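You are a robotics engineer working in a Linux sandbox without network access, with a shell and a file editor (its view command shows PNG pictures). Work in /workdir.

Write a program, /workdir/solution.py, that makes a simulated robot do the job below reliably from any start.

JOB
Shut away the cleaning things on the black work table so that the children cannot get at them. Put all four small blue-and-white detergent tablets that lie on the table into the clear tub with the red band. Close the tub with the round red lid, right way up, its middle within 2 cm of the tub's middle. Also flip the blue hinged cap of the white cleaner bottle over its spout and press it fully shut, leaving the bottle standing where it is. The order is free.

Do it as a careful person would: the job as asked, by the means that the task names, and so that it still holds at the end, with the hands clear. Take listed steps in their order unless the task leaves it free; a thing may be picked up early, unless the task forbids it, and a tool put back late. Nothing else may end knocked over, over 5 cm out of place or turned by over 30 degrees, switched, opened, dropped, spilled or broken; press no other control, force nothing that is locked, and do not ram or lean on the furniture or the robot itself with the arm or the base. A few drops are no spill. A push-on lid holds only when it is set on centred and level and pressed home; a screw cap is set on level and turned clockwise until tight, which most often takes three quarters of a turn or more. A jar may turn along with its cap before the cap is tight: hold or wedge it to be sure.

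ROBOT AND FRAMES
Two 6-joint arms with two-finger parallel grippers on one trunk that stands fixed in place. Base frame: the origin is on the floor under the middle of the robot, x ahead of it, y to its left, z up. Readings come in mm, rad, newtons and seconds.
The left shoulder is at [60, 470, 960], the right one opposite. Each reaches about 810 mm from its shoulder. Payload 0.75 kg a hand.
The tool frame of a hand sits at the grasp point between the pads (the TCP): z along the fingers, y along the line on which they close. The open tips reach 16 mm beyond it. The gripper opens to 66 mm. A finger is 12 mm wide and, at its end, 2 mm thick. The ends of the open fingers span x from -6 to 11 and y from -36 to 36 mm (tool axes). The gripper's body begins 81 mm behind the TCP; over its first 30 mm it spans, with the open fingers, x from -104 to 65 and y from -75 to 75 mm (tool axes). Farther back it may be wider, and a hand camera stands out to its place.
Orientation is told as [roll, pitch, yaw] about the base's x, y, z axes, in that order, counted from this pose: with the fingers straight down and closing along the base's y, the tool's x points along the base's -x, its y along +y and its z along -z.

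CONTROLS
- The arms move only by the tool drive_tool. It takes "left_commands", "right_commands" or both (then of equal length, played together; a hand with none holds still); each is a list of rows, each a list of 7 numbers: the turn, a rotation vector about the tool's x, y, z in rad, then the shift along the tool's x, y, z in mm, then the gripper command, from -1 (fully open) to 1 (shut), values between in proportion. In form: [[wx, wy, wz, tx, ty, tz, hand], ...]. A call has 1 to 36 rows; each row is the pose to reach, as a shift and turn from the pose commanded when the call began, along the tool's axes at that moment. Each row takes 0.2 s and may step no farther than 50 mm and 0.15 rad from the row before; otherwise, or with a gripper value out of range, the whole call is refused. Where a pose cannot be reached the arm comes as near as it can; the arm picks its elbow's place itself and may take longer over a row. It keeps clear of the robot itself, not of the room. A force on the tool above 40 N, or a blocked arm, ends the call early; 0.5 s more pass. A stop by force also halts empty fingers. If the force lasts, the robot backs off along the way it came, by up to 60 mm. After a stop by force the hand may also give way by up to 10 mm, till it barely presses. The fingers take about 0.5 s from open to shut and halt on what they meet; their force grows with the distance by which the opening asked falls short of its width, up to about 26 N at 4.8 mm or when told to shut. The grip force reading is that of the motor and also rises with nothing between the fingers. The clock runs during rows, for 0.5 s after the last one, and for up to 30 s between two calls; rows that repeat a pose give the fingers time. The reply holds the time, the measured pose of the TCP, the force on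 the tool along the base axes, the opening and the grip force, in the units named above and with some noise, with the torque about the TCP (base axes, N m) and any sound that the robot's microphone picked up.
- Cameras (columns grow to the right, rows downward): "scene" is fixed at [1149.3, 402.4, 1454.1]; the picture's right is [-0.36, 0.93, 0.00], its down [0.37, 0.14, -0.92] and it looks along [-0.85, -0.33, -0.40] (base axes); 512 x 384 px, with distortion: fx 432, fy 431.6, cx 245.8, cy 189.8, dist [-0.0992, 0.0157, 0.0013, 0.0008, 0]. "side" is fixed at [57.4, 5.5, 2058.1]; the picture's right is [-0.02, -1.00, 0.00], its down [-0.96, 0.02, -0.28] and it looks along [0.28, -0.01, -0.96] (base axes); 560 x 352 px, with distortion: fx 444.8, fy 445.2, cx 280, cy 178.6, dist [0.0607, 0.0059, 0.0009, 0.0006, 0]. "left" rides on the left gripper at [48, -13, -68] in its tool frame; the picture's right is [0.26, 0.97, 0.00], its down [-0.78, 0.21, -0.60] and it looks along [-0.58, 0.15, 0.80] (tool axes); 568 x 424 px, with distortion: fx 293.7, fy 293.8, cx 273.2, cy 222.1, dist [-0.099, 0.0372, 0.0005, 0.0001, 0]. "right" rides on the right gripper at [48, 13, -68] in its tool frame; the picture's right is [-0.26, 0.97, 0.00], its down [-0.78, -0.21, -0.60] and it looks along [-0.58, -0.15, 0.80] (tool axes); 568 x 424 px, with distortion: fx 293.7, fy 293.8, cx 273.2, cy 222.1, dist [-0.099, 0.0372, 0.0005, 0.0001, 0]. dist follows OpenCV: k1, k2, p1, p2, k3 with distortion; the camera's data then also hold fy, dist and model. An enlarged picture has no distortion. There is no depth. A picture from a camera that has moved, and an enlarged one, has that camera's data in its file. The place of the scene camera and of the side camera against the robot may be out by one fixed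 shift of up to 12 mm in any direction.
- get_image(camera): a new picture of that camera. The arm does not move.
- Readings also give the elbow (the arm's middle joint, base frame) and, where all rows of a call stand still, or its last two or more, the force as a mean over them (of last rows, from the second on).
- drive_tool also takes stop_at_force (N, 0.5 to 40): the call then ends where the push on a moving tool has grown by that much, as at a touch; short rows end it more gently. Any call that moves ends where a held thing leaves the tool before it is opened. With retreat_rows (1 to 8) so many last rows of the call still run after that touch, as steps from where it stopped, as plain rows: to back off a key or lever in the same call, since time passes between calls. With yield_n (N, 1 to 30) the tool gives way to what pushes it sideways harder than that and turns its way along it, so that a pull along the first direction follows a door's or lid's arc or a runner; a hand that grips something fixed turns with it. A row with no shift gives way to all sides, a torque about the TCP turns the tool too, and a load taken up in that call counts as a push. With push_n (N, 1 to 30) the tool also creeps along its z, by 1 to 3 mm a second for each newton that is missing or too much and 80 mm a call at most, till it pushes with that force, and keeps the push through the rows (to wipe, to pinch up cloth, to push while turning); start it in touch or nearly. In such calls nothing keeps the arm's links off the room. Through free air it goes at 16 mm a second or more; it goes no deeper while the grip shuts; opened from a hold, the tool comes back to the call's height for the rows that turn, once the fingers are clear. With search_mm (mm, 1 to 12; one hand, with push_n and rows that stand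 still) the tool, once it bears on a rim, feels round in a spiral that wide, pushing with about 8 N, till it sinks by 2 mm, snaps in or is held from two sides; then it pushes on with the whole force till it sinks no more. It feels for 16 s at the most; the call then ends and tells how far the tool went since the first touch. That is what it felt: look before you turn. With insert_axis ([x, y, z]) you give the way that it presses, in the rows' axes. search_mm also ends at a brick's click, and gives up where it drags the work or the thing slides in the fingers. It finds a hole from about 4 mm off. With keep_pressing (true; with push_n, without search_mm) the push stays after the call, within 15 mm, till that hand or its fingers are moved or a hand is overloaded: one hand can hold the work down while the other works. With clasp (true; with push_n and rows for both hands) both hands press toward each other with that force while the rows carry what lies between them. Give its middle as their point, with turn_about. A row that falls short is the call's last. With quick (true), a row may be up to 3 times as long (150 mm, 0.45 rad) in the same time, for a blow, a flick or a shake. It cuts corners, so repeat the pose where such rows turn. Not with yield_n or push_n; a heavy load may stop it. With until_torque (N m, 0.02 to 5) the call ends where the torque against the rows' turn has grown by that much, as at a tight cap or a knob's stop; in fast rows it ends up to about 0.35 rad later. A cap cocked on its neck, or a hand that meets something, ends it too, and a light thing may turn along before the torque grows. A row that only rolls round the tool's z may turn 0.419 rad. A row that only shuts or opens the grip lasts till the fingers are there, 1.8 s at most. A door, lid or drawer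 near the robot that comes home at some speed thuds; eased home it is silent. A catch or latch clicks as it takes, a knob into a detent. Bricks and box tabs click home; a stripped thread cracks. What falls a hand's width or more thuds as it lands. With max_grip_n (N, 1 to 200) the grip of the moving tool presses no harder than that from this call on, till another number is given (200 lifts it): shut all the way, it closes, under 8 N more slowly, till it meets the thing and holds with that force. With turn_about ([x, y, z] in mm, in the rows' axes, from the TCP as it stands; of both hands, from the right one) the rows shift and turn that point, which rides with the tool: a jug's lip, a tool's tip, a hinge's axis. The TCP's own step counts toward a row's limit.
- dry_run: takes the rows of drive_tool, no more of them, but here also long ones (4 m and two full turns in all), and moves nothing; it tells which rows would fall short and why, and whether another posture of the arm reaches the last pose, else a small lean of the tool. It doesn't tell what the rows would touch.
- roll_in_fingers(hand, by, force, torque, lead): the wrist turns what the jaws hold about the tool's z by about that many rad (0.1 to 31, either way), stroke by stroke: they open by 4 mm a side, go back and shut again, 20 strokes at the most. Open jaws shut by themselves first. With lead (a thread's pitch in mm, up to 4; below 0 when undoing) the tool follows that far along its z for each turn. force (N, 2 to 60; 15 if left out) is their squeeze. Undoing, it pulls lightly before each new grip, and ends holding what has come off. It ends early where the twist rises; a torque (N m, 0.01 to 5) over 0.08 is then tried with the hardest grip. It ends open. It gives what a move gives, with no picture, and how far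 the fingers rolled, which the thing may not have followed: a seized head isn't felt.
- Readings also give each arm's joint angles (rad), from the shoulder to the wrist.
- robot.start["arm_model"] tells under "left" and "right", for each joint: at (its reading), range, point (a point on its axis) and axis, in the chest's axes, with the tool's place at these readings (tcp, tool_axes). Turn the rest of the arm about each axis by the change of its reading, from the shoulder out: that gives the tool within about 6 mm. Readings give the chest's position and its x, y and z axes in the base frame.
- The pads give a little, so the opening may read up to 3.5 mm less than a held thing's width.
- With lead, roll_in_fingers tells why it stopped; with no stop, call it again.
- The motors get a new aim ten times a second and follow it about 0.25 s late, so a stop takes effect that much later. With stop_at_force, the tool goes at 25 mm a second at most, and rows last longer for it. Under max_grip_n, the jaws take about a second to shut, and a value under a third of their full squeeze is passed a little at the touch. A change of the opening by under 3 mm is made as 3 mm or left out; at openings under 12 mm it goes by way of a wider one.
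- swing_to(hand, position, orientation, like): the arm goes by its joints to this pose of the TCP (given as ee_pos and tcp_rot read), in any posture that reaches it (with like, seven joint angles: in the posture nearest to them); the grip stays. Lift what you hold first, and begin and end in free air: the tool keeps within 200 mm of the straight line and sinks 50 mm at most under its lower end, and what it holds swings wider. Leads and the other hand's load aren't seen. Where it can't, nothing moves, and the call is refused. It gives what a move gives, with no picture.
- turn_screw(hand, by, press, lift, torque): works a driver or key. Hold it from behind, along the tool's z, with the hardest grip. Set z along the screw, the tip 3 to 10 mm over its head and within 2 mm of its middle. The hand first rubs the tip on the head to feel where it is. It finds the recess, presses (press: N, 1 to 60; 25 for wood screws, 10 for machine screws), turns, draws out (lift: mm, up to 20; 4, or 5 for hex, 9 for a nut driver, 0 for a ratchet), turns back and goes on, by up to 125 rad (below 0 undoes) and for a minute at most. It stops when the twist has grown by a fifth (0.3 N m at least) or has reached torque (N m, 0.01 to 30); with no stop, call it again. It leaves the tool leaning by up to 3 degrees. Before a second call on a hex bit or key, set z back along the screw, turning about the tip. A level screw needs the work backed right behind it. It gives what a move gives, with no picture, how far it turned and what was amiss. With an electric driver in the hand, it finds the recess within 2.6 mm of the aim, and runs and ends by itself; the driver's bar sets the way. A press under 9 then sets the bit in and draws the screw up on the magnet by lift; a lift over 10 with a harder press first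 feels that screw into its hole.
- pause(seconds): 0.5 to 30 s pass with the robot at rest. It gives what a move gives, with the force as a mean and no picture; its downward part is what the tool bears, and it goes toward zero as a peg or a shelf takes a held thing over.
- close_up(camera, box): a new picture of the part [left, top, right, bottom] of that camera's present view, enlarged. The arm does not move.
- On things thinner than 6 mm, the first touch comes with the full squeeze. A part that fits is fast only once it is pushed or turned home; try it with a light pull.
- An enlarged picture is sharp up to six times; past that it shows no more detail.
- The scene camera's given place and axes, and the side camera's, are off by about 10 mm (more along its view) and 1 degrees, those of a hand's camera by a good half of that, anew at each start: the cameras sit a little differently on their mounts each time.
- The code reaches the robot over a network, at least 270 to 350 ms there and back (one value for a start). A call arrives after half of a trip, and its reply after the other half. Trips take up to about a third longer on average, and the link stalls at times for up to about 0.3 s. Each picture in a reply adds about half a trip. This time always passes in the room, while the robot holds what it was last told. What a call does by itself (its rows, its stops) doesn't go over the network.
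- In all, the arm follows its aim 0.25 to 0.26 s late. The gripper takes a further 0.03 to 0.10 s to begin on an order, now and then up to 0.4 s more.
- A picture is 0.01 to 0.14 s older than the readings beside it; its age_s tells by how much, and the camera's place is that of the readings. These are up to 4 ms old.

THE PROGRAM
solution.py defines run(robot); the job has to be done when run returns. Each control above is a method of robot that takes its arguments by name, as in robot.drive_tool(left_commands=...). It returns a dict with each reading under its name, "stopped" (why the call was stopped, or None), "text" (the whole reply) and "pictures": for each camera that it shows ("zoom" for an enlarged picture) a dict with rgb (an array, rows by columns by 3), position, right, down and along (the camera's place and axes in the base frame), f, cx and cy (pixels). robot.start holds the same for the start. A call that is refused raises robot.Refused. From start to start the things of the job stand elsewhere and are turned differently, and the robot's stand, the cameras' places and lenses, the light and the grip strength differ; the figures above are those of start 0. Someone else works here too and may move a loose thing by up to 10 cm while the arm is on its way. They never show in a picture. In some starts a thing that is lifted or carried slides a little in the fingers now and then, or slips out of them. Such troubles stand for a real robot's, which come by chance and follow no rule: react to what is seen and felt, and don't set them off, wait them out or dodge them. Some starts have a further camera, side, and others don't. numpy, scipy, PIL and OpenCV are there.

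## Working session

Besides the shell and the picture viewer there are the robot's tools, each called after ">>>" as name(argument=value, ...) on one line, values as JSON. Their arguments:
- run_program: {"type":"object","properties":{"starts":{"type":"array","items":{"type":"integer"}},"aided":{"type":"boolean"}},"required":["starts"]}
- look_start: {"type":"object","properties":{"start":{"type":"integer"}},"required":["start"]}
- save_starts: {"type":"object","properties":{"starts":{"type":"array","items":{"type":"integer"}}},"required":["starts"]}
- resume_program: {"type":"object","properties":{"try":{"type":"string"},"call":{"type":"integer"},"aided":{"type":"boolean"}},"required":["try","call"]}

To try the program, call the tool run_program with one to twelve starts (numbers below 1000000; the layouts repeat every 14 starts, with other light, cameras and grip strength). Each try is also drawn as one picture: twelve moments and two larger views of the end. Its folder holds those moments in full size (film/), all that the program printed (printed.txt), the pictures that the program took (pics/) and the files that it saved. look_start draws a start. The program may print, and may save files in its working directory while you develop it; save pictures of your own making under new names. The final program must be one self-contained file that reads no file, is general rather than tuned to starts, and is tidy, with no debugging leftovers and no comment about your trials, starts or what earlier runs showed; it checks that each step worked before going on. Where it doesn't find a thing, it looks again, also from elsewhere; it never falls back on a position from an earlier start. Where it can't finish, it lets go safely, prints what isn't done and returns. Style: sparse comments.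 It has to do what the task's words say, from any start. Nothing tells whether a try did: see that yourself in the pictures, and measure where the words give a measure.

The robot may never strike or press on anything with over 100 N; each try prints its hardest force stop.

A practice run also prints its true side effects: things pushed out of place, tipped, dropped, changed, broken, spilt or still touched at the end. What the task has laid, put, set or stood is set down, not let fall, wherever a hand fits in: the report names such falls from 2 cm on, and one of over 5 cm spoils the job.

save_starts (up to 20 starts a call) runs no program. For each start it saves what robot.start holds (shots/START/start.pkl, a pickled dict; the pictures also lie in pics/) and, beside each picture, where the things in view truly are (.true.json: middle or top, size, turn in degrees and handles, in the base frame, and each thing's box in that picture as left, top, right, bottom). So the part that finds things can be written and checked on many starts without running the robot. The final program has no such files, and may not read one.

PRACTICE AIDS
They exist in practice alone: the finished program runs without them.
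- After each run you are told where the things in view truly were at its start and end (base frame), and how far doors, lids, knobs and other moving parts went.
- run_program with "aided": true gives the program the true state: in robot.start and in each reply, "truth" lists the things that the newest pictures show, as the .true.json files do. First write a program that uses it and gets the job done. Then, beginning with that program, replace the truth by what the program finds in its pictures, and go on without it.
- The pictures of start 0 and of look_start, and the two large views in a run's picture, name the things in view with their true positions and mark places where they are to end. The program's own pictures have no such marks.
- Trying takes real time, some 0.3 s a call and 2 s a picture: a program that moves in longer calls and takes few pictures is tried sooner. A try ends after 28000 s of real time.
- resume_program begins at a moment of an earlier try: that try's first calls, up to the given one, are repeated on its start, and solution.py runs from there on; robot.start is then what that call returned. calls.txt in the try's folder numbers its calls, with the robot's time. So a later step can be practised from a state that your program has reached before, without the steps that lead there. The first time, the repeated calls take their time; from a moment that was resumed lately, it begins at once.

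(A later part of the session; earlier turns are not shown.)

```bash
cd /workdir && ls && wc -l src/*.py && cat src/a_core.py
```

```text
an1.py
an2.py
an3.py
an4.py
ba0.py
ba1.py
build.py
core.py
design.py
err0.py
fit0.py
free.pkl
hooks
lib0.py
mont.py
off.py
pics
replay.py
runs
shots
solution.py
src
start0
summ.py
sv
t.py
v
  230 src/a_core.py
  198 src/b_calib.py
  229 src/c_find.py
  204 src/d_plan.py
  861 total
"""Put the detergent tablets into the tub, lid the tub and snap the cleaner's cap shut.

Lengths are in mm and angles in rad, in the base frame. The arms first calibrate
themselves from their hand cameras; all later steps are planned on what those see.
"""
import itertools
from collections import namedtuple

import cv2
import numpy as np
from scipy import linalg, ndimage, optimize, sparse
from scipy.sparse import csgraph
from scipy.spatial import ConvexHull
from scipy.spatial.transform import Rotation

DEG = np.pi / 180
UP = np.array([0.0, 0.0, 1.0])

UPPER_ARM, FOREARM, HAND = np.array([59.55, 0.0, 300.0]), 300.0, 199.8
TIP = np.array([2.5, 0.0, 16.0])
FULL_OPEN = 66.0
# Corners of one finger in tool axes, with y counted from its pad.
FINGER = np.array([(x, y, z) for z, xs, ys in ((16, (-4, 9), (0, 2)), (-35, (-22, 25), (4, 23)),
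                                                (-58, (-27, 30), (6, 27))) for x in xs for y in ys], float)
PARKED = np.array([0.0, -0.337, 1.583, 0.0, 1.901, 0.0])


class Failure(Exception):
    """A step could not be done."""


# ---------------------------------------------------------------- geometry

def rot_y(a):
    c, s = np.cos(a), np.sin(a)
    return np.array([[c, 0, s], [0, 1, 0], [-s, 0, c]])


def rot_z(a):
    c, s = np.cos(a), np.sin(a)
    return np.array([[c, -s, 0], [s, c, 0], [0, 0, 1]])


def rot_exp(w):
    return Rotation.from_rotvec(w).as_matrix()


def rot_log(rot):
    return Rotation.from_matrix(rot).as_rotvec()


def heading(a):
    """Level unit vector(s) at the given azimuth."""
    return np.stack([np.cos(a), np.sin(a), np.zeros_like(a)], -1)


def azimuth(v):
    return np.arctan2(v[1], v[0])


def flat_dist(a, b):
    return np.hypot(a[..., 0] - b[..., 0], a[..., 1] - b[..., 1])


def hand_rot(az, tilt, roll):
    """Tool axes with the fingers raised by tilt from straight down toward az."""
    return rot_z(az) @ rot_y(np.pi - tilt) @ rot_z(roll)


def tool_axes(angles):
    return Rotation.from_euler("xyz", angles).as_matrix() * [-1, 1, -1]


def sum_by(index, values, count):
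    total = np.zeros((count, *values.shape[1:]))
    np.add.at(total, index, values)
    return total


def camera_axes(picture):
    u, _, vt = np.linalg.svd(np.column_stack([picture[k] for k in ("right", "down", "along")]))
    return u @ vt


# ---------------------------------------------------------------- arms

class Arm:
    """One arm. Joint vectors are as the motors read them; poses are the true ones."""

    # joint offsets (6), base shift (3), base tilt (3), camera shift (3), camera turn (3)
    ERROR_SIZE = np.repeat([1.0 * DEG, 3 * DEG, 2.0, 0.4 * DEG, 6.0, 0.5 * DEG], 3)

    def __init__(self, robot, side):
        self.robot, self.side = robot, side
        start = robot.start
        model = start["arm_model"][side]
        self.sign = np.sign(model["axis"][0][2])
        self.shoulder = np.add(start["chest position"], model["point"][1])
        self.limits = np.delete(model["range"], 2, axis=0).T
        self.set_errors(np.zeros(18))
        self.read(start)
        self.command = self.q.copy()
        self.aim = self.q.copy()
        self.grip, self.load, self.other = FULL_OPEN, np.zeros((0, 3)), None
        tcp, axes = self.nominal(self.q)
        picture = start["pictures"][side]
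        self.mount = axes.T @ (picture["position"] - tcp), axes.T @ camera_axes(picture)

    def set_errors(self, errors):
        self.errors = errors
        self.base_rot = rot_exp(errors[9:12])
        self.mount_rot = rot_exp(errors[15:18])

    def read(self, reply):
        self.q = np.delete(reply[self.side + "_joint angles"], 2)
        self.q = self.match(np.array(reply[self.side + "_ee_pos"]), tool_axes(reply[self.side + "_tcp_rot"]))
        self.opening = reply[self.side + "_opening"]
        self.force = np.array(reply[self.side + "_ft_force"])

    def chain(self, q):
        """Elbow, wrist and TCP from the shoulder, and the tool axes."""
        upper = rot_z(self.sign * q[0]) @ rot_y(q[1])
        fore = upper @ rot_y(q[2])
        axes = fore @ rot_z(self.sign * q[3]) @ rot_y(q[4]) @ rot_z(self.sign * q[5])
        elbow = upper @ UPPER_ARM
        wrist = elbow + FOREARM * fore[:, 2]
        return np.array([elbow, wrist, wrist + HAND * axes[:, 2]]), axes

    def nominal(self, q):
        points, axes = self.chain(q)
        return points[2] + self.shoulder, axes

    def match(self, tcp, axes):
        """The joints close to the last reading that give this nominal pose."""
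        def gap(q):
            at, frame = self.nominal(q)
            return np.r_[at - tcp, 300 * rot_log(frame @ axes.T)]

        q = self.q.copy()
        slope = np.array([gap(q + 1e-4 * unit) - gap(q) for unit in np.eye(6)]).T * 1e4
        for _ in range(3):
            q -= np.linalg.solve(slope.T @ slope + 100 * np.eye(6), slope.T @ gap(q))
        return q

    def skeleton(self, q):
        points, axes = self.chain(q + self.errors[:6])
        return points @ self.base_rot.T + self.shoulder + self.errors[6:9], self.base_rot @ axes

    def pose(self, q=None):
        points, axes = self.skeleton(self.q if q is None else q)
        return points[2], axes

    def tip(self, q=None):
        tcp, axes = self.pose(q)
        return tcp + axes @ TIP

    def camera(self, q):
        tcp, axes = self.pose(q)
        return tcp + axes @ (self.mount[0] + self.errors[12:15]), axes @ self.mount_rot @ self.mount[1]

    def invert(self, tcp, axes, bend, slack=0.0):
        """Joints for a pose given from the shoulder; bend is the sign of the wrist's pitch."""
        wrist = tcp - HAND * axes[:, 2]
        upper, reach = np.linalg.norm(UPPER_ARM), np.linalg.norm(wrist)
        if not 100 < reach < upper + FOREARM - slack:
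            return None
        waist = azimuth(wrist)
        lean = np.arccos(wrist[2] / reach) - np.arccos(
            (upper ** 2 + reach ** 2 - FOREARM ** 2) / (2 * upper * reach))
        fold = np.arccos((reach ** 2 - upper ** 2 - FOREARM ** 2) / (2 * upper * FOREARM))
        crook = np.arctan2(UPPER_ARM[0], UPPER_ARM[2])
        m = (rot_z(waist) @ rot_y(lean + fold)).T @ axes
        return np.array([self.sign * waist, lean - crook, fold + crook,
                         self.sign * np.arctan2(bend * m[1, 2], bend * m[0, 2]),
                         bend * np.arccos(np.clip(m[2, 2], -1, 1)),
                         self.sign * np.arctan2(bend * m[2, 1], -bend * m[2, 0])])

    def solve(self, tip, axes, bend=1, slack=1.0):
        """Joints that bring the point between the fingertips to tip, or None."""
        tcp = tip - axes @ TIP - self.shoulder - self.errors[6:9]
        q = self.invert(self.base_rot.T @ tcp, self.base_rot.T @ axes, bend, 8 * slack)
        if q is None:
            return None
        q -= self.errors[:6]
        margin = 0.08 * slack
        return q if np.all((q > self.limits[0] + margin) & (q < self.limits[1] - margin)) else None

    def send(self, commands, grip=None, rest=0, **options):
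        """Play joint commands as rows of drive_tool; returns whether all were run."""
        if grip is not None:
            self.grip = grip
        commands = [np.clip(q, self.limits[0] + 0.01, self.limits[1] - 0.01) for q in commands]
        commands += commands[-1:] * rest
        for first in range(0, len(commands), 36):
            origin, frame = self.nominal(self.command)
            rows = []
            for q in commands[first:first + 36]:
                tcp, axes = self.nominal(q)
                row = [*rot_log(frame.T @ axes), *frame.T @ (tcp - origin), 1 - 2 * self.grip / FULL_OPEN]
                rows.append([float(v) for v in row])
            reply = self.robot.drive_tool(**{self.side + "_commands": rows}, **options)
            self.read(reply)
            self.other.read(reply)
            if reply["stopped"] or "out of reach" in reply["text"]:
                self.command, self.aim = self.q.copy(), self.q.copy()
                return False
            self.command = q
        return True

    def between(self, a, b, step):
        """Joint vectors from a (left out) to b, close enough together to be rows."""
        poses = [self.nominal(a + (b - a) * t) for t in np.linspace(0, 1, 9)]
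        pace = max(max(np.linalg.norm(v[0] - u[0]) / step, np.linalg.norm(rot_log(u[1].T @ v[1])) / 0.13)
                   for u, v in zip(poses, poses[1:]))
        count = max(1, int(np.ceil(8 * pace)))
        return [a + (b - a) * k / count for k in range(1, count + 1)]

    def travel(self, route, step=40.0, rest=0):
        """Run through joint waypoints without feedback."""
        stops = [self.command, *route]
        done = self.send([q for a, b in zip(stops, stops[1:]) for q in self.between(a, b, step)], rest=rest)
        if done:
            self.aim = route[-1]
        return done

    def set_grip(self, width, **options):
        self.send([self.command], grip=width, rest=2, **options)

    def look(self):
        return View(self, self.robot.get_image(camera=self.side)["pictures"][self.side])
```

```bash
cd /workdir && cat src/b_calib.py
```

```text
# ---------------------------------------------------------------- pictures

class View:
    """A picture of a hand camera, placed through the calibration of its arm."""

    def __init__(self, arm, picture):
        self.arm, self.rgb, self.opening, self.maps = arm, picture["rgb"], arm.opening, None
        self.focal = np.array([picture["f"], picture.get("fy", picture["f"])])
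        self.middle = np.array([picture["cx"], picture["cy"]])
        self.dist = np.array(picture.get("dist", np.zeros(5)), float)
        self.q = arm.q.copy()
        self.place()

    def place(self):
        self.eye, self.axes = self.arm.camera(self.q)

    def normalise(self, pixels):
        matrix = np.array([[self.focal[0], 0, self.middle[0]], [0, self.focal[1], self.middle[1]], [0, 0, 1]])
        return cv2.undistortPoints(np.float64(pixels).reshape(-1, 1, 2), matrix, self.dist).reshape(-1, 2)

    def project(self, points):
        """Pixels of the points; far outside the picture for those behind the camera."""
        local = (points - self.eye) @ self.axes
        depth = np.maximum(local[..., 2], 1e-3)
        x, y = np.clip(local[..., 0] / depth, -3, 3), np.clip(local[..., 1] / depth, -3, 3)
        k1, k2, p1, p2 = self.dist[:4]
        r2 = np.minimum(x * x + y * y, 2.5)
        gain = 1 + r2 * (k1 + k2 * r2)
        u = x * gain + 2 * p1 * x * y + p2 * (r2 + 2 * x * x)
        v = y * gain + 2 * p2 * x * y + p1 * (r2 + 2 * y * y)
        return np.stack([u, v], -1) * self.focal + self.middle

    def prepare(self):
        """Colour maps of the picture, blanked where the hand's own fingers show."""
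        height, width = self.rgb.shape[:2]
        grid = np.stack(np.meshgrid(np.arange(1.5, width, 4), np.arange(1.5, height, 4)), -1)
        tcp, axes = self.arm.pose(self.q)
        eye = (self.eye - tcp) @ axes
        rays = np.c_[self.normalise(grid), np.ones(grid.size // 2)] @ self.axes.T @ axes
        hidden = np.zeros(len(rays), bool)
        for flip in (-1, 1):
            faces = ConvexHull((FINGER + [0, self.opening / 2, 0]) * [1, flip, 1]).equations
            rate = rays @ faces[:, :3].T
            reach = (2 - faces[:, 3] - faces[:, :3] @ eye) / rate
            hidden |= np.where(rate < 0, reach, 0).max(1) < np.where(rate > 0, reach, np.inf).min(1)
        hidden = cv2.resize(np.uint8(hidden).reshape(grid.shape[:2]), (width, height)) > 0
        rgb = cv2.GaussianBlur(np.float32(self.rgb) / 255, (0, 0), 0.7)
        plain = (np.ptp(rgb, axis=2) < 0.25 * rgb.max(2)) & (rgb.max(2) < 0.9) & (rgb.min(2) > 0.1)
        cast = np.median(rgb[plain] / rgb[plain].mean(1, keepdims=True), axis=0) if plain.any() else 1
        red, green, blue = np.moveaxis(rgb / cast, 2, 0)
        self.maps = {"white": blue, "red": (red - np.maximum(green, blue)) / (red + 0.15),
                     "blue": (blue - np.maximum(red, green)) / (blue + 0.15)}
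        for image in self.maps.values():
            image[hidden] = np.nan

    def at(self, colour, pixels):
        """The colour map at the pixels; NaN where it shows nothing."""
        if self.maps is None:
            self.prepare()
        return ndimage.map_coordinates(self.maps[colour], [pixels[..., 1], pixels[..., 0]], order=1, cval=np.nan)


# ---------------------------------------------------------------- calibration

SURVEY = np.array([
    (-0.24, -0.10, 1.19, 1.04, 1.93, 1.04), (0.19, 0.21, 0.66, 0.71, 1.90, 2.34),
    (-0.06, 0.04, 0.87, 0.38, 1.67, 2.87), (0.47, 0.38, 0.65, 0.88, 1.59, 2.36),
    (1.00, 0.14, 0.75, 0.12, 1.75, 2.42), (0.74, -0.19, 1.24, 0.17, 1.18, 2.00),
    (1.33, -0.40, 1.57, -1.20, 1.58, -1.53), (1.33, 0.10, 1.10, -1.19, 1.84, -2.51),
    (1.19, 0.37, 0.66, -0.85, 1.94, -2.33), (0.20, -0.26, 1.03, -0.14, 1.96, -1.67)])


def find_tracks(views):
    """Features seen in three or more views: (track, view, normalised place) of each sighting."""
    sift = cv2.SIFT_create(1500, contrastThreshold=0.015)
    places, marks = [], []
    for view in views:
        gray = np.uint8(255 * (cv2.cvtColor(view.rgb, cv2.COLOR_RGB2GRAY) / 255) ** 0.6)
        keys, mark = sift.detectAndCompute(gray, None)
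        places.append(view.normalise([key.pt for key in keys]))
        marks.append(np.sqrt(mark / mark.sum(1, keepdims=True)))
    first = np.cumsum([0] + [len(p) for p in places])
    links = []
    for i, j in itertools.combinations(range(len(views)), 2):
        gap = 2 - 2 * marks[i] @ marks[j].T
        best, second = np.partition(gap, 1, axis=1)[:, :2].T
        a = np.flatnonzero(best < 0.56 * second)
        b = gap[a].argmin(1)
        moved = np.linalg.norm(places[i][a] - places[j][b], axis=1) > 0.01
        a, b = a[moved], b[moved]
        if len(a) < 25:
            continue
        _, fits = cv2.findEssentialMat(places[i][a], places[j][b], np.eye(3), cv2.USAC_MAGSAC, 0.999, 0.0035)
        if fits is not None and np.count_nonzero(fits) >= 20:
            links.append(np.c_[first[i] + a, first[j] + b][fits.ravel() > 0])
    if not links:
        raise Failure("the hand cameras show too little to calibrate on")
    seen = np.c_[np.repeat(np.arange(len(views)), np.diff(first)), np.vstack(places)]
    seen, same = np.unique(seen, axis=0, return_inverse=True)
    links = same.ravel()[np.vstack(links)]
    graph = sparse.coo_matrix((np.ones(len(links)), links.T), (len(seen), len(seen)))
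    track = csgraph.connected_components(graph, directed=False)[1]
    length = np.bincount(track)
    distinct = np.bincount(np.unique(np.c_[track, seen[:, 0]], axis=0)[:, 0].astype(int))
    keep = ((length >= 3) & (length == distinct))[track]
    return np.unique(track[keep], return_inverse=True)[1], seen[keep, 0].astype(int), seen[keep, 1:]


def camera_slopes(arm, views):
    """How the turn and place of each view's camera change with the errors of its arm."""
    errors, slopes = arm.errors, []
    for change in np.diag(0.01 * arm.ERROR_SIZE):
        arm.set_errors(errors + change)
        moved = [arm.camera(view.q) for view in views]
        slopes.append([np.r_[rot_log(axes @ view.axes.T), eye - view.eye] * (view.arm is arm) * 100
                       for view, (eye, axes) in zip(views, moved)])
    arm.set_errors(errors)
    return np.reshape(slopes, (18, -1)).T


def calibrate(arms, views):
    """Bundle adjustment of the arms' errors. Returns the well-fixed feature points."""
    track, seen_by, place = find_tracks(views)
    count, size = track.max() + 1, 6 * len(views)
    anchor = np.unique(track, return_index=True)[1]
    anchor_eye = np.array([view.eye for view in views])[seen_by[anchor]]
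    anchor_axes = np.array([view.axes for view in views])[seen_by[anchor]]
    # A point is a direction from its first view and a nearness, 1 at 400 mm.
    points = np.c_[place[anchor], np.ones(count)]
    play = np.tile(np.repeat([0.05 * DEG, 0.3], 3), len(views))
    state = np.zeros(36 + size)
    rows, columns = np.broadcast_arrays(6 * seen_by[:, None, None] + np.arange(6)[:, None],
                                        3 * track[:, None, None] + np.arange(3))
    for step in range(36):
        if step % 6 == 0:
            slopes = np.hstack([camera_slopes(arm, views) for arm in arms] + [np.diag(play)])
        slack = (state[36:] * play).reshape(-1, 6)
        axes = (rot_exp(slack[:, :3]) @ [view.axes for view in views])[seen_by]
        eyes = (slack[:, 3:] + [view.eye for view in views])[seen_by]
        rays = np.einsum("nij,nj->ni", anchor_axes, np.c_[points[:, :2], np.ones(count)])
        base = (anchor_eye[track] - eyes) / 400
        ray = rays[track] + points[track, 2:] * base
        local = np.einsum("nji,nj->ni", axes, ray)
        depth = np.maximum(local[:, 2:], 0.05)
        miss = local[:, :2] / depth - place
        by_ray = (axes[:, :, :2] - axes[:, :, 2:] * (local[:, :2] / depth)[:, None]).transpose(0, 2, 1)
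        by_ray /= depth[:, None]
        by_view = np.dstack([np.cross(by_ray, ray[:, None]), -by_ray * points[track, 2, None, None] / 400])
        by_point = by_ray @ np.dstack([anchor_axes[track, :, :2], base])
        weight = 1 / (max(0.0017, 0.1 * 0.75 ** step) ** 2 + (miss ** 2).sum(1))[:, None, None]
        view_t, point_t = weight * by_view.transpose(0, 2, 1), weight * by_point.transpose(0, 2, 1)
        spread = np.linalg.inv(sum_by(track, point_t @ by_point, count) + 3 * np.eye(3))
        point_pull = sum_by(track, point_t @ miss[..., None], count)
        cross = view_t @ by_point
        coupled, reduced = (sparse.csr_matrix((m.ravel(), (rows.ravel(), columns.ravel())), (size, 3 * count))
                            for m in (cross, cross @ spread[track]))
        stiffness = linalg.block_diag(*sum_by(seen_by, view_t @ by_view, len(views))) - reduced @ coupled.T
        pull = sum_by(seen_by, view_t @ miss[..., None], len(views)).ravel() - reduced @ point_pull.ravel()
        change = -np.linalg.solve(slopes.T @ np.asarray(stiffness) @ slopes + np.eye(len(state)),
                                  slopes.T @ pull + state)
        state += change
        points -= (spread @ (point_pull + (coupled.T @ (slopes @ change)).reshape(-1, 3, 1)))[..., 0]
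        for arm, errors in zip(arms, state[:36].reshape(2, 18)):
            arm.set_errors(errors * arm.ERROR_SIZE)
        for view in views:
            view.place()
    miss = np.linalg.norm(miss, axis=1)
    if np.median(miss) > 0.003:
        raise Failure("the pictures of the hand cameras do not agree")
    nearness = np.maximum(points[:, 2], 1e-3)
    sure = (sum_by(track, miss > 0.004, count) == 0) & (400 * np.sqrt(spread[:, 2, 2]) < 3 * nearness ** 2)
    return (anchor_eye + 400 * rays / nearness[:, None])[sure]


def level_table(arms, views, points):
    """Turn the arms' frames so that the table top is level; returns its height and the points."""
    eye = min(view.eye[2] for view in views)
    points = points[(points[:, 0] > 200) & (points[:, 0] < 750) & (points[:, 2] < eye - 100)]
    heights = np.arange(500.0, eye, 2)
    height = heights[(np.abs(points[:, 2] - heights[:, None]) < 4).sum(1).argmax()]
    middle = np.r_[np.median(points[:, :2], axis=0), 0]
    terms, plane = points - middle, np.array([0, 0, height])
    terms[:, 2] = 1
    for band in (6, 4, 3, 2, 1.5, 1.2, 1, 1):
        near = np.abs(terms @ plane - points[:, 2]) < band
        plane = np.linalg.lstsq(terms[near], points[near, 2], rcond=None)[0]
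    middle[2] = plane[2]
    turn = rot_exp([-plane[1], plane[0], 0])
    for arm in arms:
        errors = arm.errors.copy()
        errors[6:9] = turn @ (arm.shoulder + errors[6:9] - middle) + middle - arm.shoulder
        errors[9:12] = rot_log(turn @ arm.base_rot)
        arm.set_errors(errors)
    for view in views:
        view.place()
    return plane[2], (points - middle) @ turn.T + middle
```

```bash
cd /workdir && cat src/c_find.py
```

```text
# ---------------------------------------------------------------- finding things

TABLET = np.array([34.0, 23.0, 16.0])
TUB_RIM, TUB_FOOT, TUB_HEIGHT, TUB_BAND = 68.0, 59.5, 75.0, 56.0
LID_RADIUS, LID_FLANGE = 83.0, (5.0, 16.0)
CAP_RADIUS, CAP_HEIGHT = 19.5, 205.0
MAP_STEP = 2.0

Tablet = namedtuple("Tablet", "foot yaw size quality")
Cap = namedtuple("Cap", "top yaw swing")


def ring(middle, radius, rise=0.0, count=48):
    return middle + radius * heading(np.arange(count) * 2 * np.pi / count) + rise * UP


def tablet_solid(foot, yaw, size):
    """The well-lit part of a tablet: all but its lowest 4 mm."""
    corners = np.array(list(itertools.product((-0.5, 0.5), repeat=3))) * (size - [0.5, 0.5, 4])
    return corners @ rot_z(yaw).T + foot + (size[2] / 2 + 2) * UP


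def tub_solid(foot):
    return np.vstack([ring(foot, TUB_FOOT, 1), ring(foot, TUB_RIM, TUB_HEIGHT)])


def lid_solid(foot):
    return np.vstack([ring(foot, LID_RADIUS, rise) for rise in LID_FLANGE])


def outline_edges(view, solids, colour, span):
    """Distances in mm from the outline of solids[0] to the picture's edges, and their slopes."""
    depth = (solids[0].mean(0) - view.eye) @ view.axes[:, 2]
    scale = view.focal[0] / max(depth, 30)
    pixels = view.project(solids)
    hull = cv2.convexHull(np.float32(pixels[0]), returnPoints=False)[:, 0]
    corners = pixels[:, hull]
    sides = np.roll(corners, -1, axis=1) - corners
    length = np.linalg.norm(sides[0], axis=1) + 1e-9
    along = np.interp(np.arange(0.5, 60) / 60 * length.sum(), np.r_[0, np.cumsum(length)], np.arange(len(hull) + 1))
    side = along.astype(int)
    spots = corners[:, side] + (along - side)[:, None] * sides[:, side]
    outward = (sides[0] / length[:, None])[side, ::-1] * [1, -1]
    reach = max(2.0, span * scale)
    steps = np.arange(-reach - 1, reach + 1.01, 0.5)
    profile = view.at(colour, spots[0][:, None] + steps[:, None] * outward[:, None])
    drop = profile[:, :-4] - profile[:, 4:]
    shown = np.isfinite(drop).all(1) & (depth > 30)
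    drop, steps = drop[shown], steps[2:-2]
    peak = drop.max(1, keepdims=True, initial=0)
    nearby = np.abs(steps - steps[(drop * (1 - 0.4 * np.abs(steps) / reach)).argmax(1), None]) <= 1
    weight = np.maximum(drop - 0.5 * peak, 1e-6) * nearby
    offset = np.where(peak[:, 0] > 0.08, (weight * steps).sum(1) / weight.sum(1), np.nan)
    slope = ((spots[1:] - spots[0]) * outward).sum(2).T[shown]
    return offset / scale, slope / scale, np.full(len(offset), max(0.5, 0.7 / scale))


def fit_outline(views, solid, guess, colour, spans=(6, 4, 3, 2, 2), freedom=20.0):
    """Fit the convex part(s) solid(*state) to the pictures.

    Returns the state, the share of the visible outline that lies on an edge, and
    how many whole outlines were visible.
    """
    state = np.array(guess, float)
    for span in spans:
        shapes = [solid(*trial) for trial in state + np.vstack([np.zeros(len(state)), 0.01 * np.eye(len(state))])]
        parts = zip(*shapes) if isinstance(shapes[0], tuple) else [shapes]
        found = [outline_edges(view, np.array(part), colour, span) for part in parts for view in views]
        offset, slope, noise = (np.concatenate(column) for column in zip(*found))
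        edge = np.isfinite(offset)
        if edge.sum() < 12:
            return state, 0.0, len(offset) / 60
        miss, slope, change = offset[edge], 100 * slope[edge], np.zeros(len(state))
        for tolerance in np.geomspace(span, 0.5, 5):
            weight = 1 / (tolerance ** 2 + noise[edge] ** 2 + (miss - slope @ change) ** 2)
            hold = np.broadcast_to(10 / np.square(freedom), state.shape)
            change = np.linalg.solve(slope.T * weight @ slope + np.diag(hold),
                                     slope.T * weight @ miss + hold * (guess - state))
        state += change
    return state, np.sum(np.abs(miss - slope @ change) < 2 * noise[edge]) / len(offset), len(offset) / 60


def quantile(layers, share):
    """A quantile across the layers, leaving out what they don't show."""
    stack = np.sort(layers, axis=0)
    rank = (share * (np.isfinite(stack).sum(0) - 1)).astype(int)
    return np.take_along_axis(stack, rank[None], 0)[0]


def colour_at(views, colour, points, share=0.5):
    return quantile([view.at(colour, view.project(points)) for view in views], share)


def level_grid(area, height, step=MAP_STEP):
    xs, ys = (np.arange(low, high, step) for low, high in zip(*area))
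    return np.stack(np.meshgrid(xs, ys, height, indexing="ij"), -1)[:, :, 0]


def area_round(spot, radius):
    return spot[:2] - radius, spot[:2] + radius


def ring_mean(image, inner, outer):
    """Mean of a map between two radii round each cell; NaN where too little is seen."""
    half = np.arange(-int(outer / MAP_STEP), int(outer / MAP_STEP) + 1) * MAP_STEP
    radius = np.hypot(*np.meshgrid(half, half))
    kernel = np.float32((radius >= inner) & (radius <= outer))
    total, seen = (cv2.filter2D(np.float32(layer), -1, kernel / kernel.sum(), borderType=cv2.BORDER_CONSTANT)
                   for layer in (np.nan_to_num(image), np.isfinite(image)))
    return np.where(seen > 0.35, total / np.maximum(seen, 0.01), np.nan)


def peaks(grid, score, least, apart, count):
    score = np.nan_to_num(score)
    top = (score == ndimage.maximum_filter(score, 2 * int(apart / MAP_STEP) + 1)) & (score > least)
    return grid[top][np.argsort(-score[top])[:count]]


def find_tablets(views, area, level):
    """The tablets that lie at this level, the surest first."""
    grid = level_grid(area, level + 12)
    white = colour_at(views, "white", grid, 0.3)
    rim = np.array([(12, 7, 0), (12, -7, 0), (-12, 7, 0), (-12, -7, 0), (14, 0, 0), (-14, 0, 0)])
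    yaws = np.arange(0, np.pi, 10 * DEG)
    turned = np.array([np.vstack([rim, rim[:4] * [0.4, 2.1, 1]]) @ rot_z(yaw).T for yaw in yaws])
    tablets = []
    for spot in peaks(grid, ring_mean(white, 0, 10) - ring_mean(white, 22, 28), 0.15, 16, 16):
        probe = np.nan_to_num(colour_at(views, "white", spot + turned, 0.3))
        yaw = yaws[(probe[:, :6].mean(1) - probe[:, 6:].mean(1)).argmax()]
        fits = [(*fit_outline(views, lambda x, y, arc: tablet_solid(np.array([x, y, level]), arc / 20, size),
                              (*spot[:2], 20 * yaw), "white", (5, 3, 2)), size)
                for size in (TABLET, TABLET[[0, 2, 1]])]
        (x, y, arc), support, seen, size = max(fits, key=lambda fit: fit[1])
        foot = np.array([x, y, level])
        border = np.clip(ring(0, 30), -size / 2, size / 2)
        top, around = (foot + size[2] * UP + offsets @ rot_z(arc / 20).T
                       for offsets in (0.6 * border, border + ring(0, 9, -size[2] / 2)))
        bright = np.nan_to_num(colour_at(views, "white", top)).mean()
        tint = np.nan_to_num(colour_at(views, "red", top)).mean()
        bare = (colour_at(views, "white", around, 0.3) < 0.75 * bright) & (colour_at(views, "red", around) < 0.15)
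        DEBUG.append((foot, support, seen, tint, bare.mean(), size))
        quality = support + bare.mean()
        if quality > 1.45 and seen > 0.6 and tint < 0.03 and all(flat_dist(foot, t.foot) > 14 for t in tablets):
            tablets.append(Tablet(foot, arc / 20, size, quality))
    return sorted(tablets, key=lambda tablet: -tablet.quality)


def find_tub(views, area, level):
    """The middle of the tub's foot, or None."""
    grid = level_grid(area, level, 2 * MAP_STEP)
    bands = []
    for view in views:
        facing = np.arctan2(*(view.eye - grid)[..., 1::-1].transpose(2, 0, 1))
        wall = grid + (TUB_RIM - 3) * heading(facing + np.linspace(-1, 1, 5)[:, None, None])
        band, below, within = (view.at("red", view.project(points)) for points in (
            wall + TUB_BAND * UP, 0.9 * wall + 0.1 * grid, 0.2 * wall + 0.8 * grid + TUB_HEIGHT * UP))
        bright = view.at("white", view.project(grid + 40 * UP))
        bands.append(np.minimum((band - np.abs(below) - np.abs(within)).mean(0), bright))
    best, foot = 0.5, None
    for spot in peaks(grid, quantile(bands, 0.7), 0.05, 8, 4):
        place, support, seen = fit_outline(views, lambda x, y: tub_solid(np.array([x, y, level])), spot[:2],
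                                           "white", (14, 8, 4, 2))
        DEBUG.append((place, support, seen))
        if support > best and seen > 0.5:
            best, foot = support, np.r_[place, level]
    return foot


def find_lid(views, area, level):
    """The middle of the underside of the lid if it lies at this level, or None."""
    grid = level_grid(area, level + 14)
    red = colour_at(views, "red", grid)
    best, foot = 0.6, None
    for spot in peaks(grid, ring_mean(red, 55, 80) - ring_mean(red, 87, 100), 0.15, 40, 4):
        place, support, seen = fit_outline(views, lambda x, y: lid_solid(np.array([x, y, level])), spot[:2],
                                           "red", (10, 5, 3, 2))
        DEBUG.append((place, support, seen))
        if support > best and seen > 0.45:
            best, foot = support, np.r_[place, level]
    return foot


def find_bottle(views, area, level):
    """A first estimate of the cleaner's cap, taken to be open; or None."""
    grid = level_grid(area, level + CAP_HEIGHT - 10)
    blue = np.maximum(colour_at(views, "blue", grid, 0.4), 0)
    yaws = np.arange(0, 2 * np.pi, 5 * DEG)
    best, cap = 0.2, None
    for spot in peaks(grid, ring_mean(blue, 0, 18) - ring_mean(blue, 24, 34), 0.12, 16, 5):
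        foot = np.r_[spot[:2], level]
        body = np.nan_to_num(colour_at(views, "white", ring(foot, 14, 8), 0.3)).mean()
        flaps = np.array([ring(spot + 38 * heading(yaw), 12, 20, 12) for yaw in yaws])
        flap = np.nan_to_num(colour_at(views, "blue", flaps, 0.4)).mean(1)
        DEBUG.append((spot, body, flap.max()))
        if body + flap.max() > best:
            best = body + flap.max()
            cap = Cap(foot + CAP_HEIGHT * UP, azimuth(np.maximum(flap - 0.6 * flap.max(), 0) @ heading(yaws)), 150 * DEG)
    return cap


def find_clutter(views, area, level):
    """What else stands on the table: the top and the map of each layer of its visual hull."""
    layers, solid = [], True
    for height, top in ((8, 32), (60, 90), (115, 170)):
        grid = level_grid(area, level + height, 2 * MAP_STEP)
        seen = [view.project(grid) for view in views]
        showy = [np.maximum(view.at("white", at) - 0.55, -0.2 - view.at("blue", at)) for view, at in zip(views, seen)]
        solid = solid & ndimage.binary_opening((quantile(showy, 0.15) > 0) & (np.isfinite(showy).sum(0) > 2))
        layers.append((level + top, grid, solid))
    return layers


def find_edge(views, points, level):
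    """The table's near edge: a point on it and its level normal, pointing onto the table."""
    on_top = points[np.abs(points[:, 2] - level) < 1.5]
    nearest = np.percentile(on_top[:, 0], 2)
    grid = level_grid(((nearest - 120, -250), (nearest + 25, 450)), level, 1.0)[:, ::5]
    shades = np.array([view.at("white", view.project(grid)) for view in views])
    step = np.abs(np.log((shades[:, 4:] + 0.1) / (shades[:, :-4] + 0.1)))
    step, grid = np.minimum(np.nan_to_num(quantile(step, 0.5)), 0.3), grid[2:-2]
    rows, columns = np.indices(step.shape)
    slants = np.tan(np.arange(-6, 6.01, 0.1) * DEG)
    middle = grid[0, :, 1].mean()
    score = np.array([ndimage.map_coordinates(step, [rows + slant * (grid[..., 1] - middle), columns], order=1).mean(1)
                      for slant in slants])
    best, row = np.unravel_index(score.argmax(), score.shape)
    DEBUG.append((nearest, score[best]))
    return np.array([grid[row, 0, 0], middle, level]), heading(-np.arctan(slants[best]))
DEBUG = []
```

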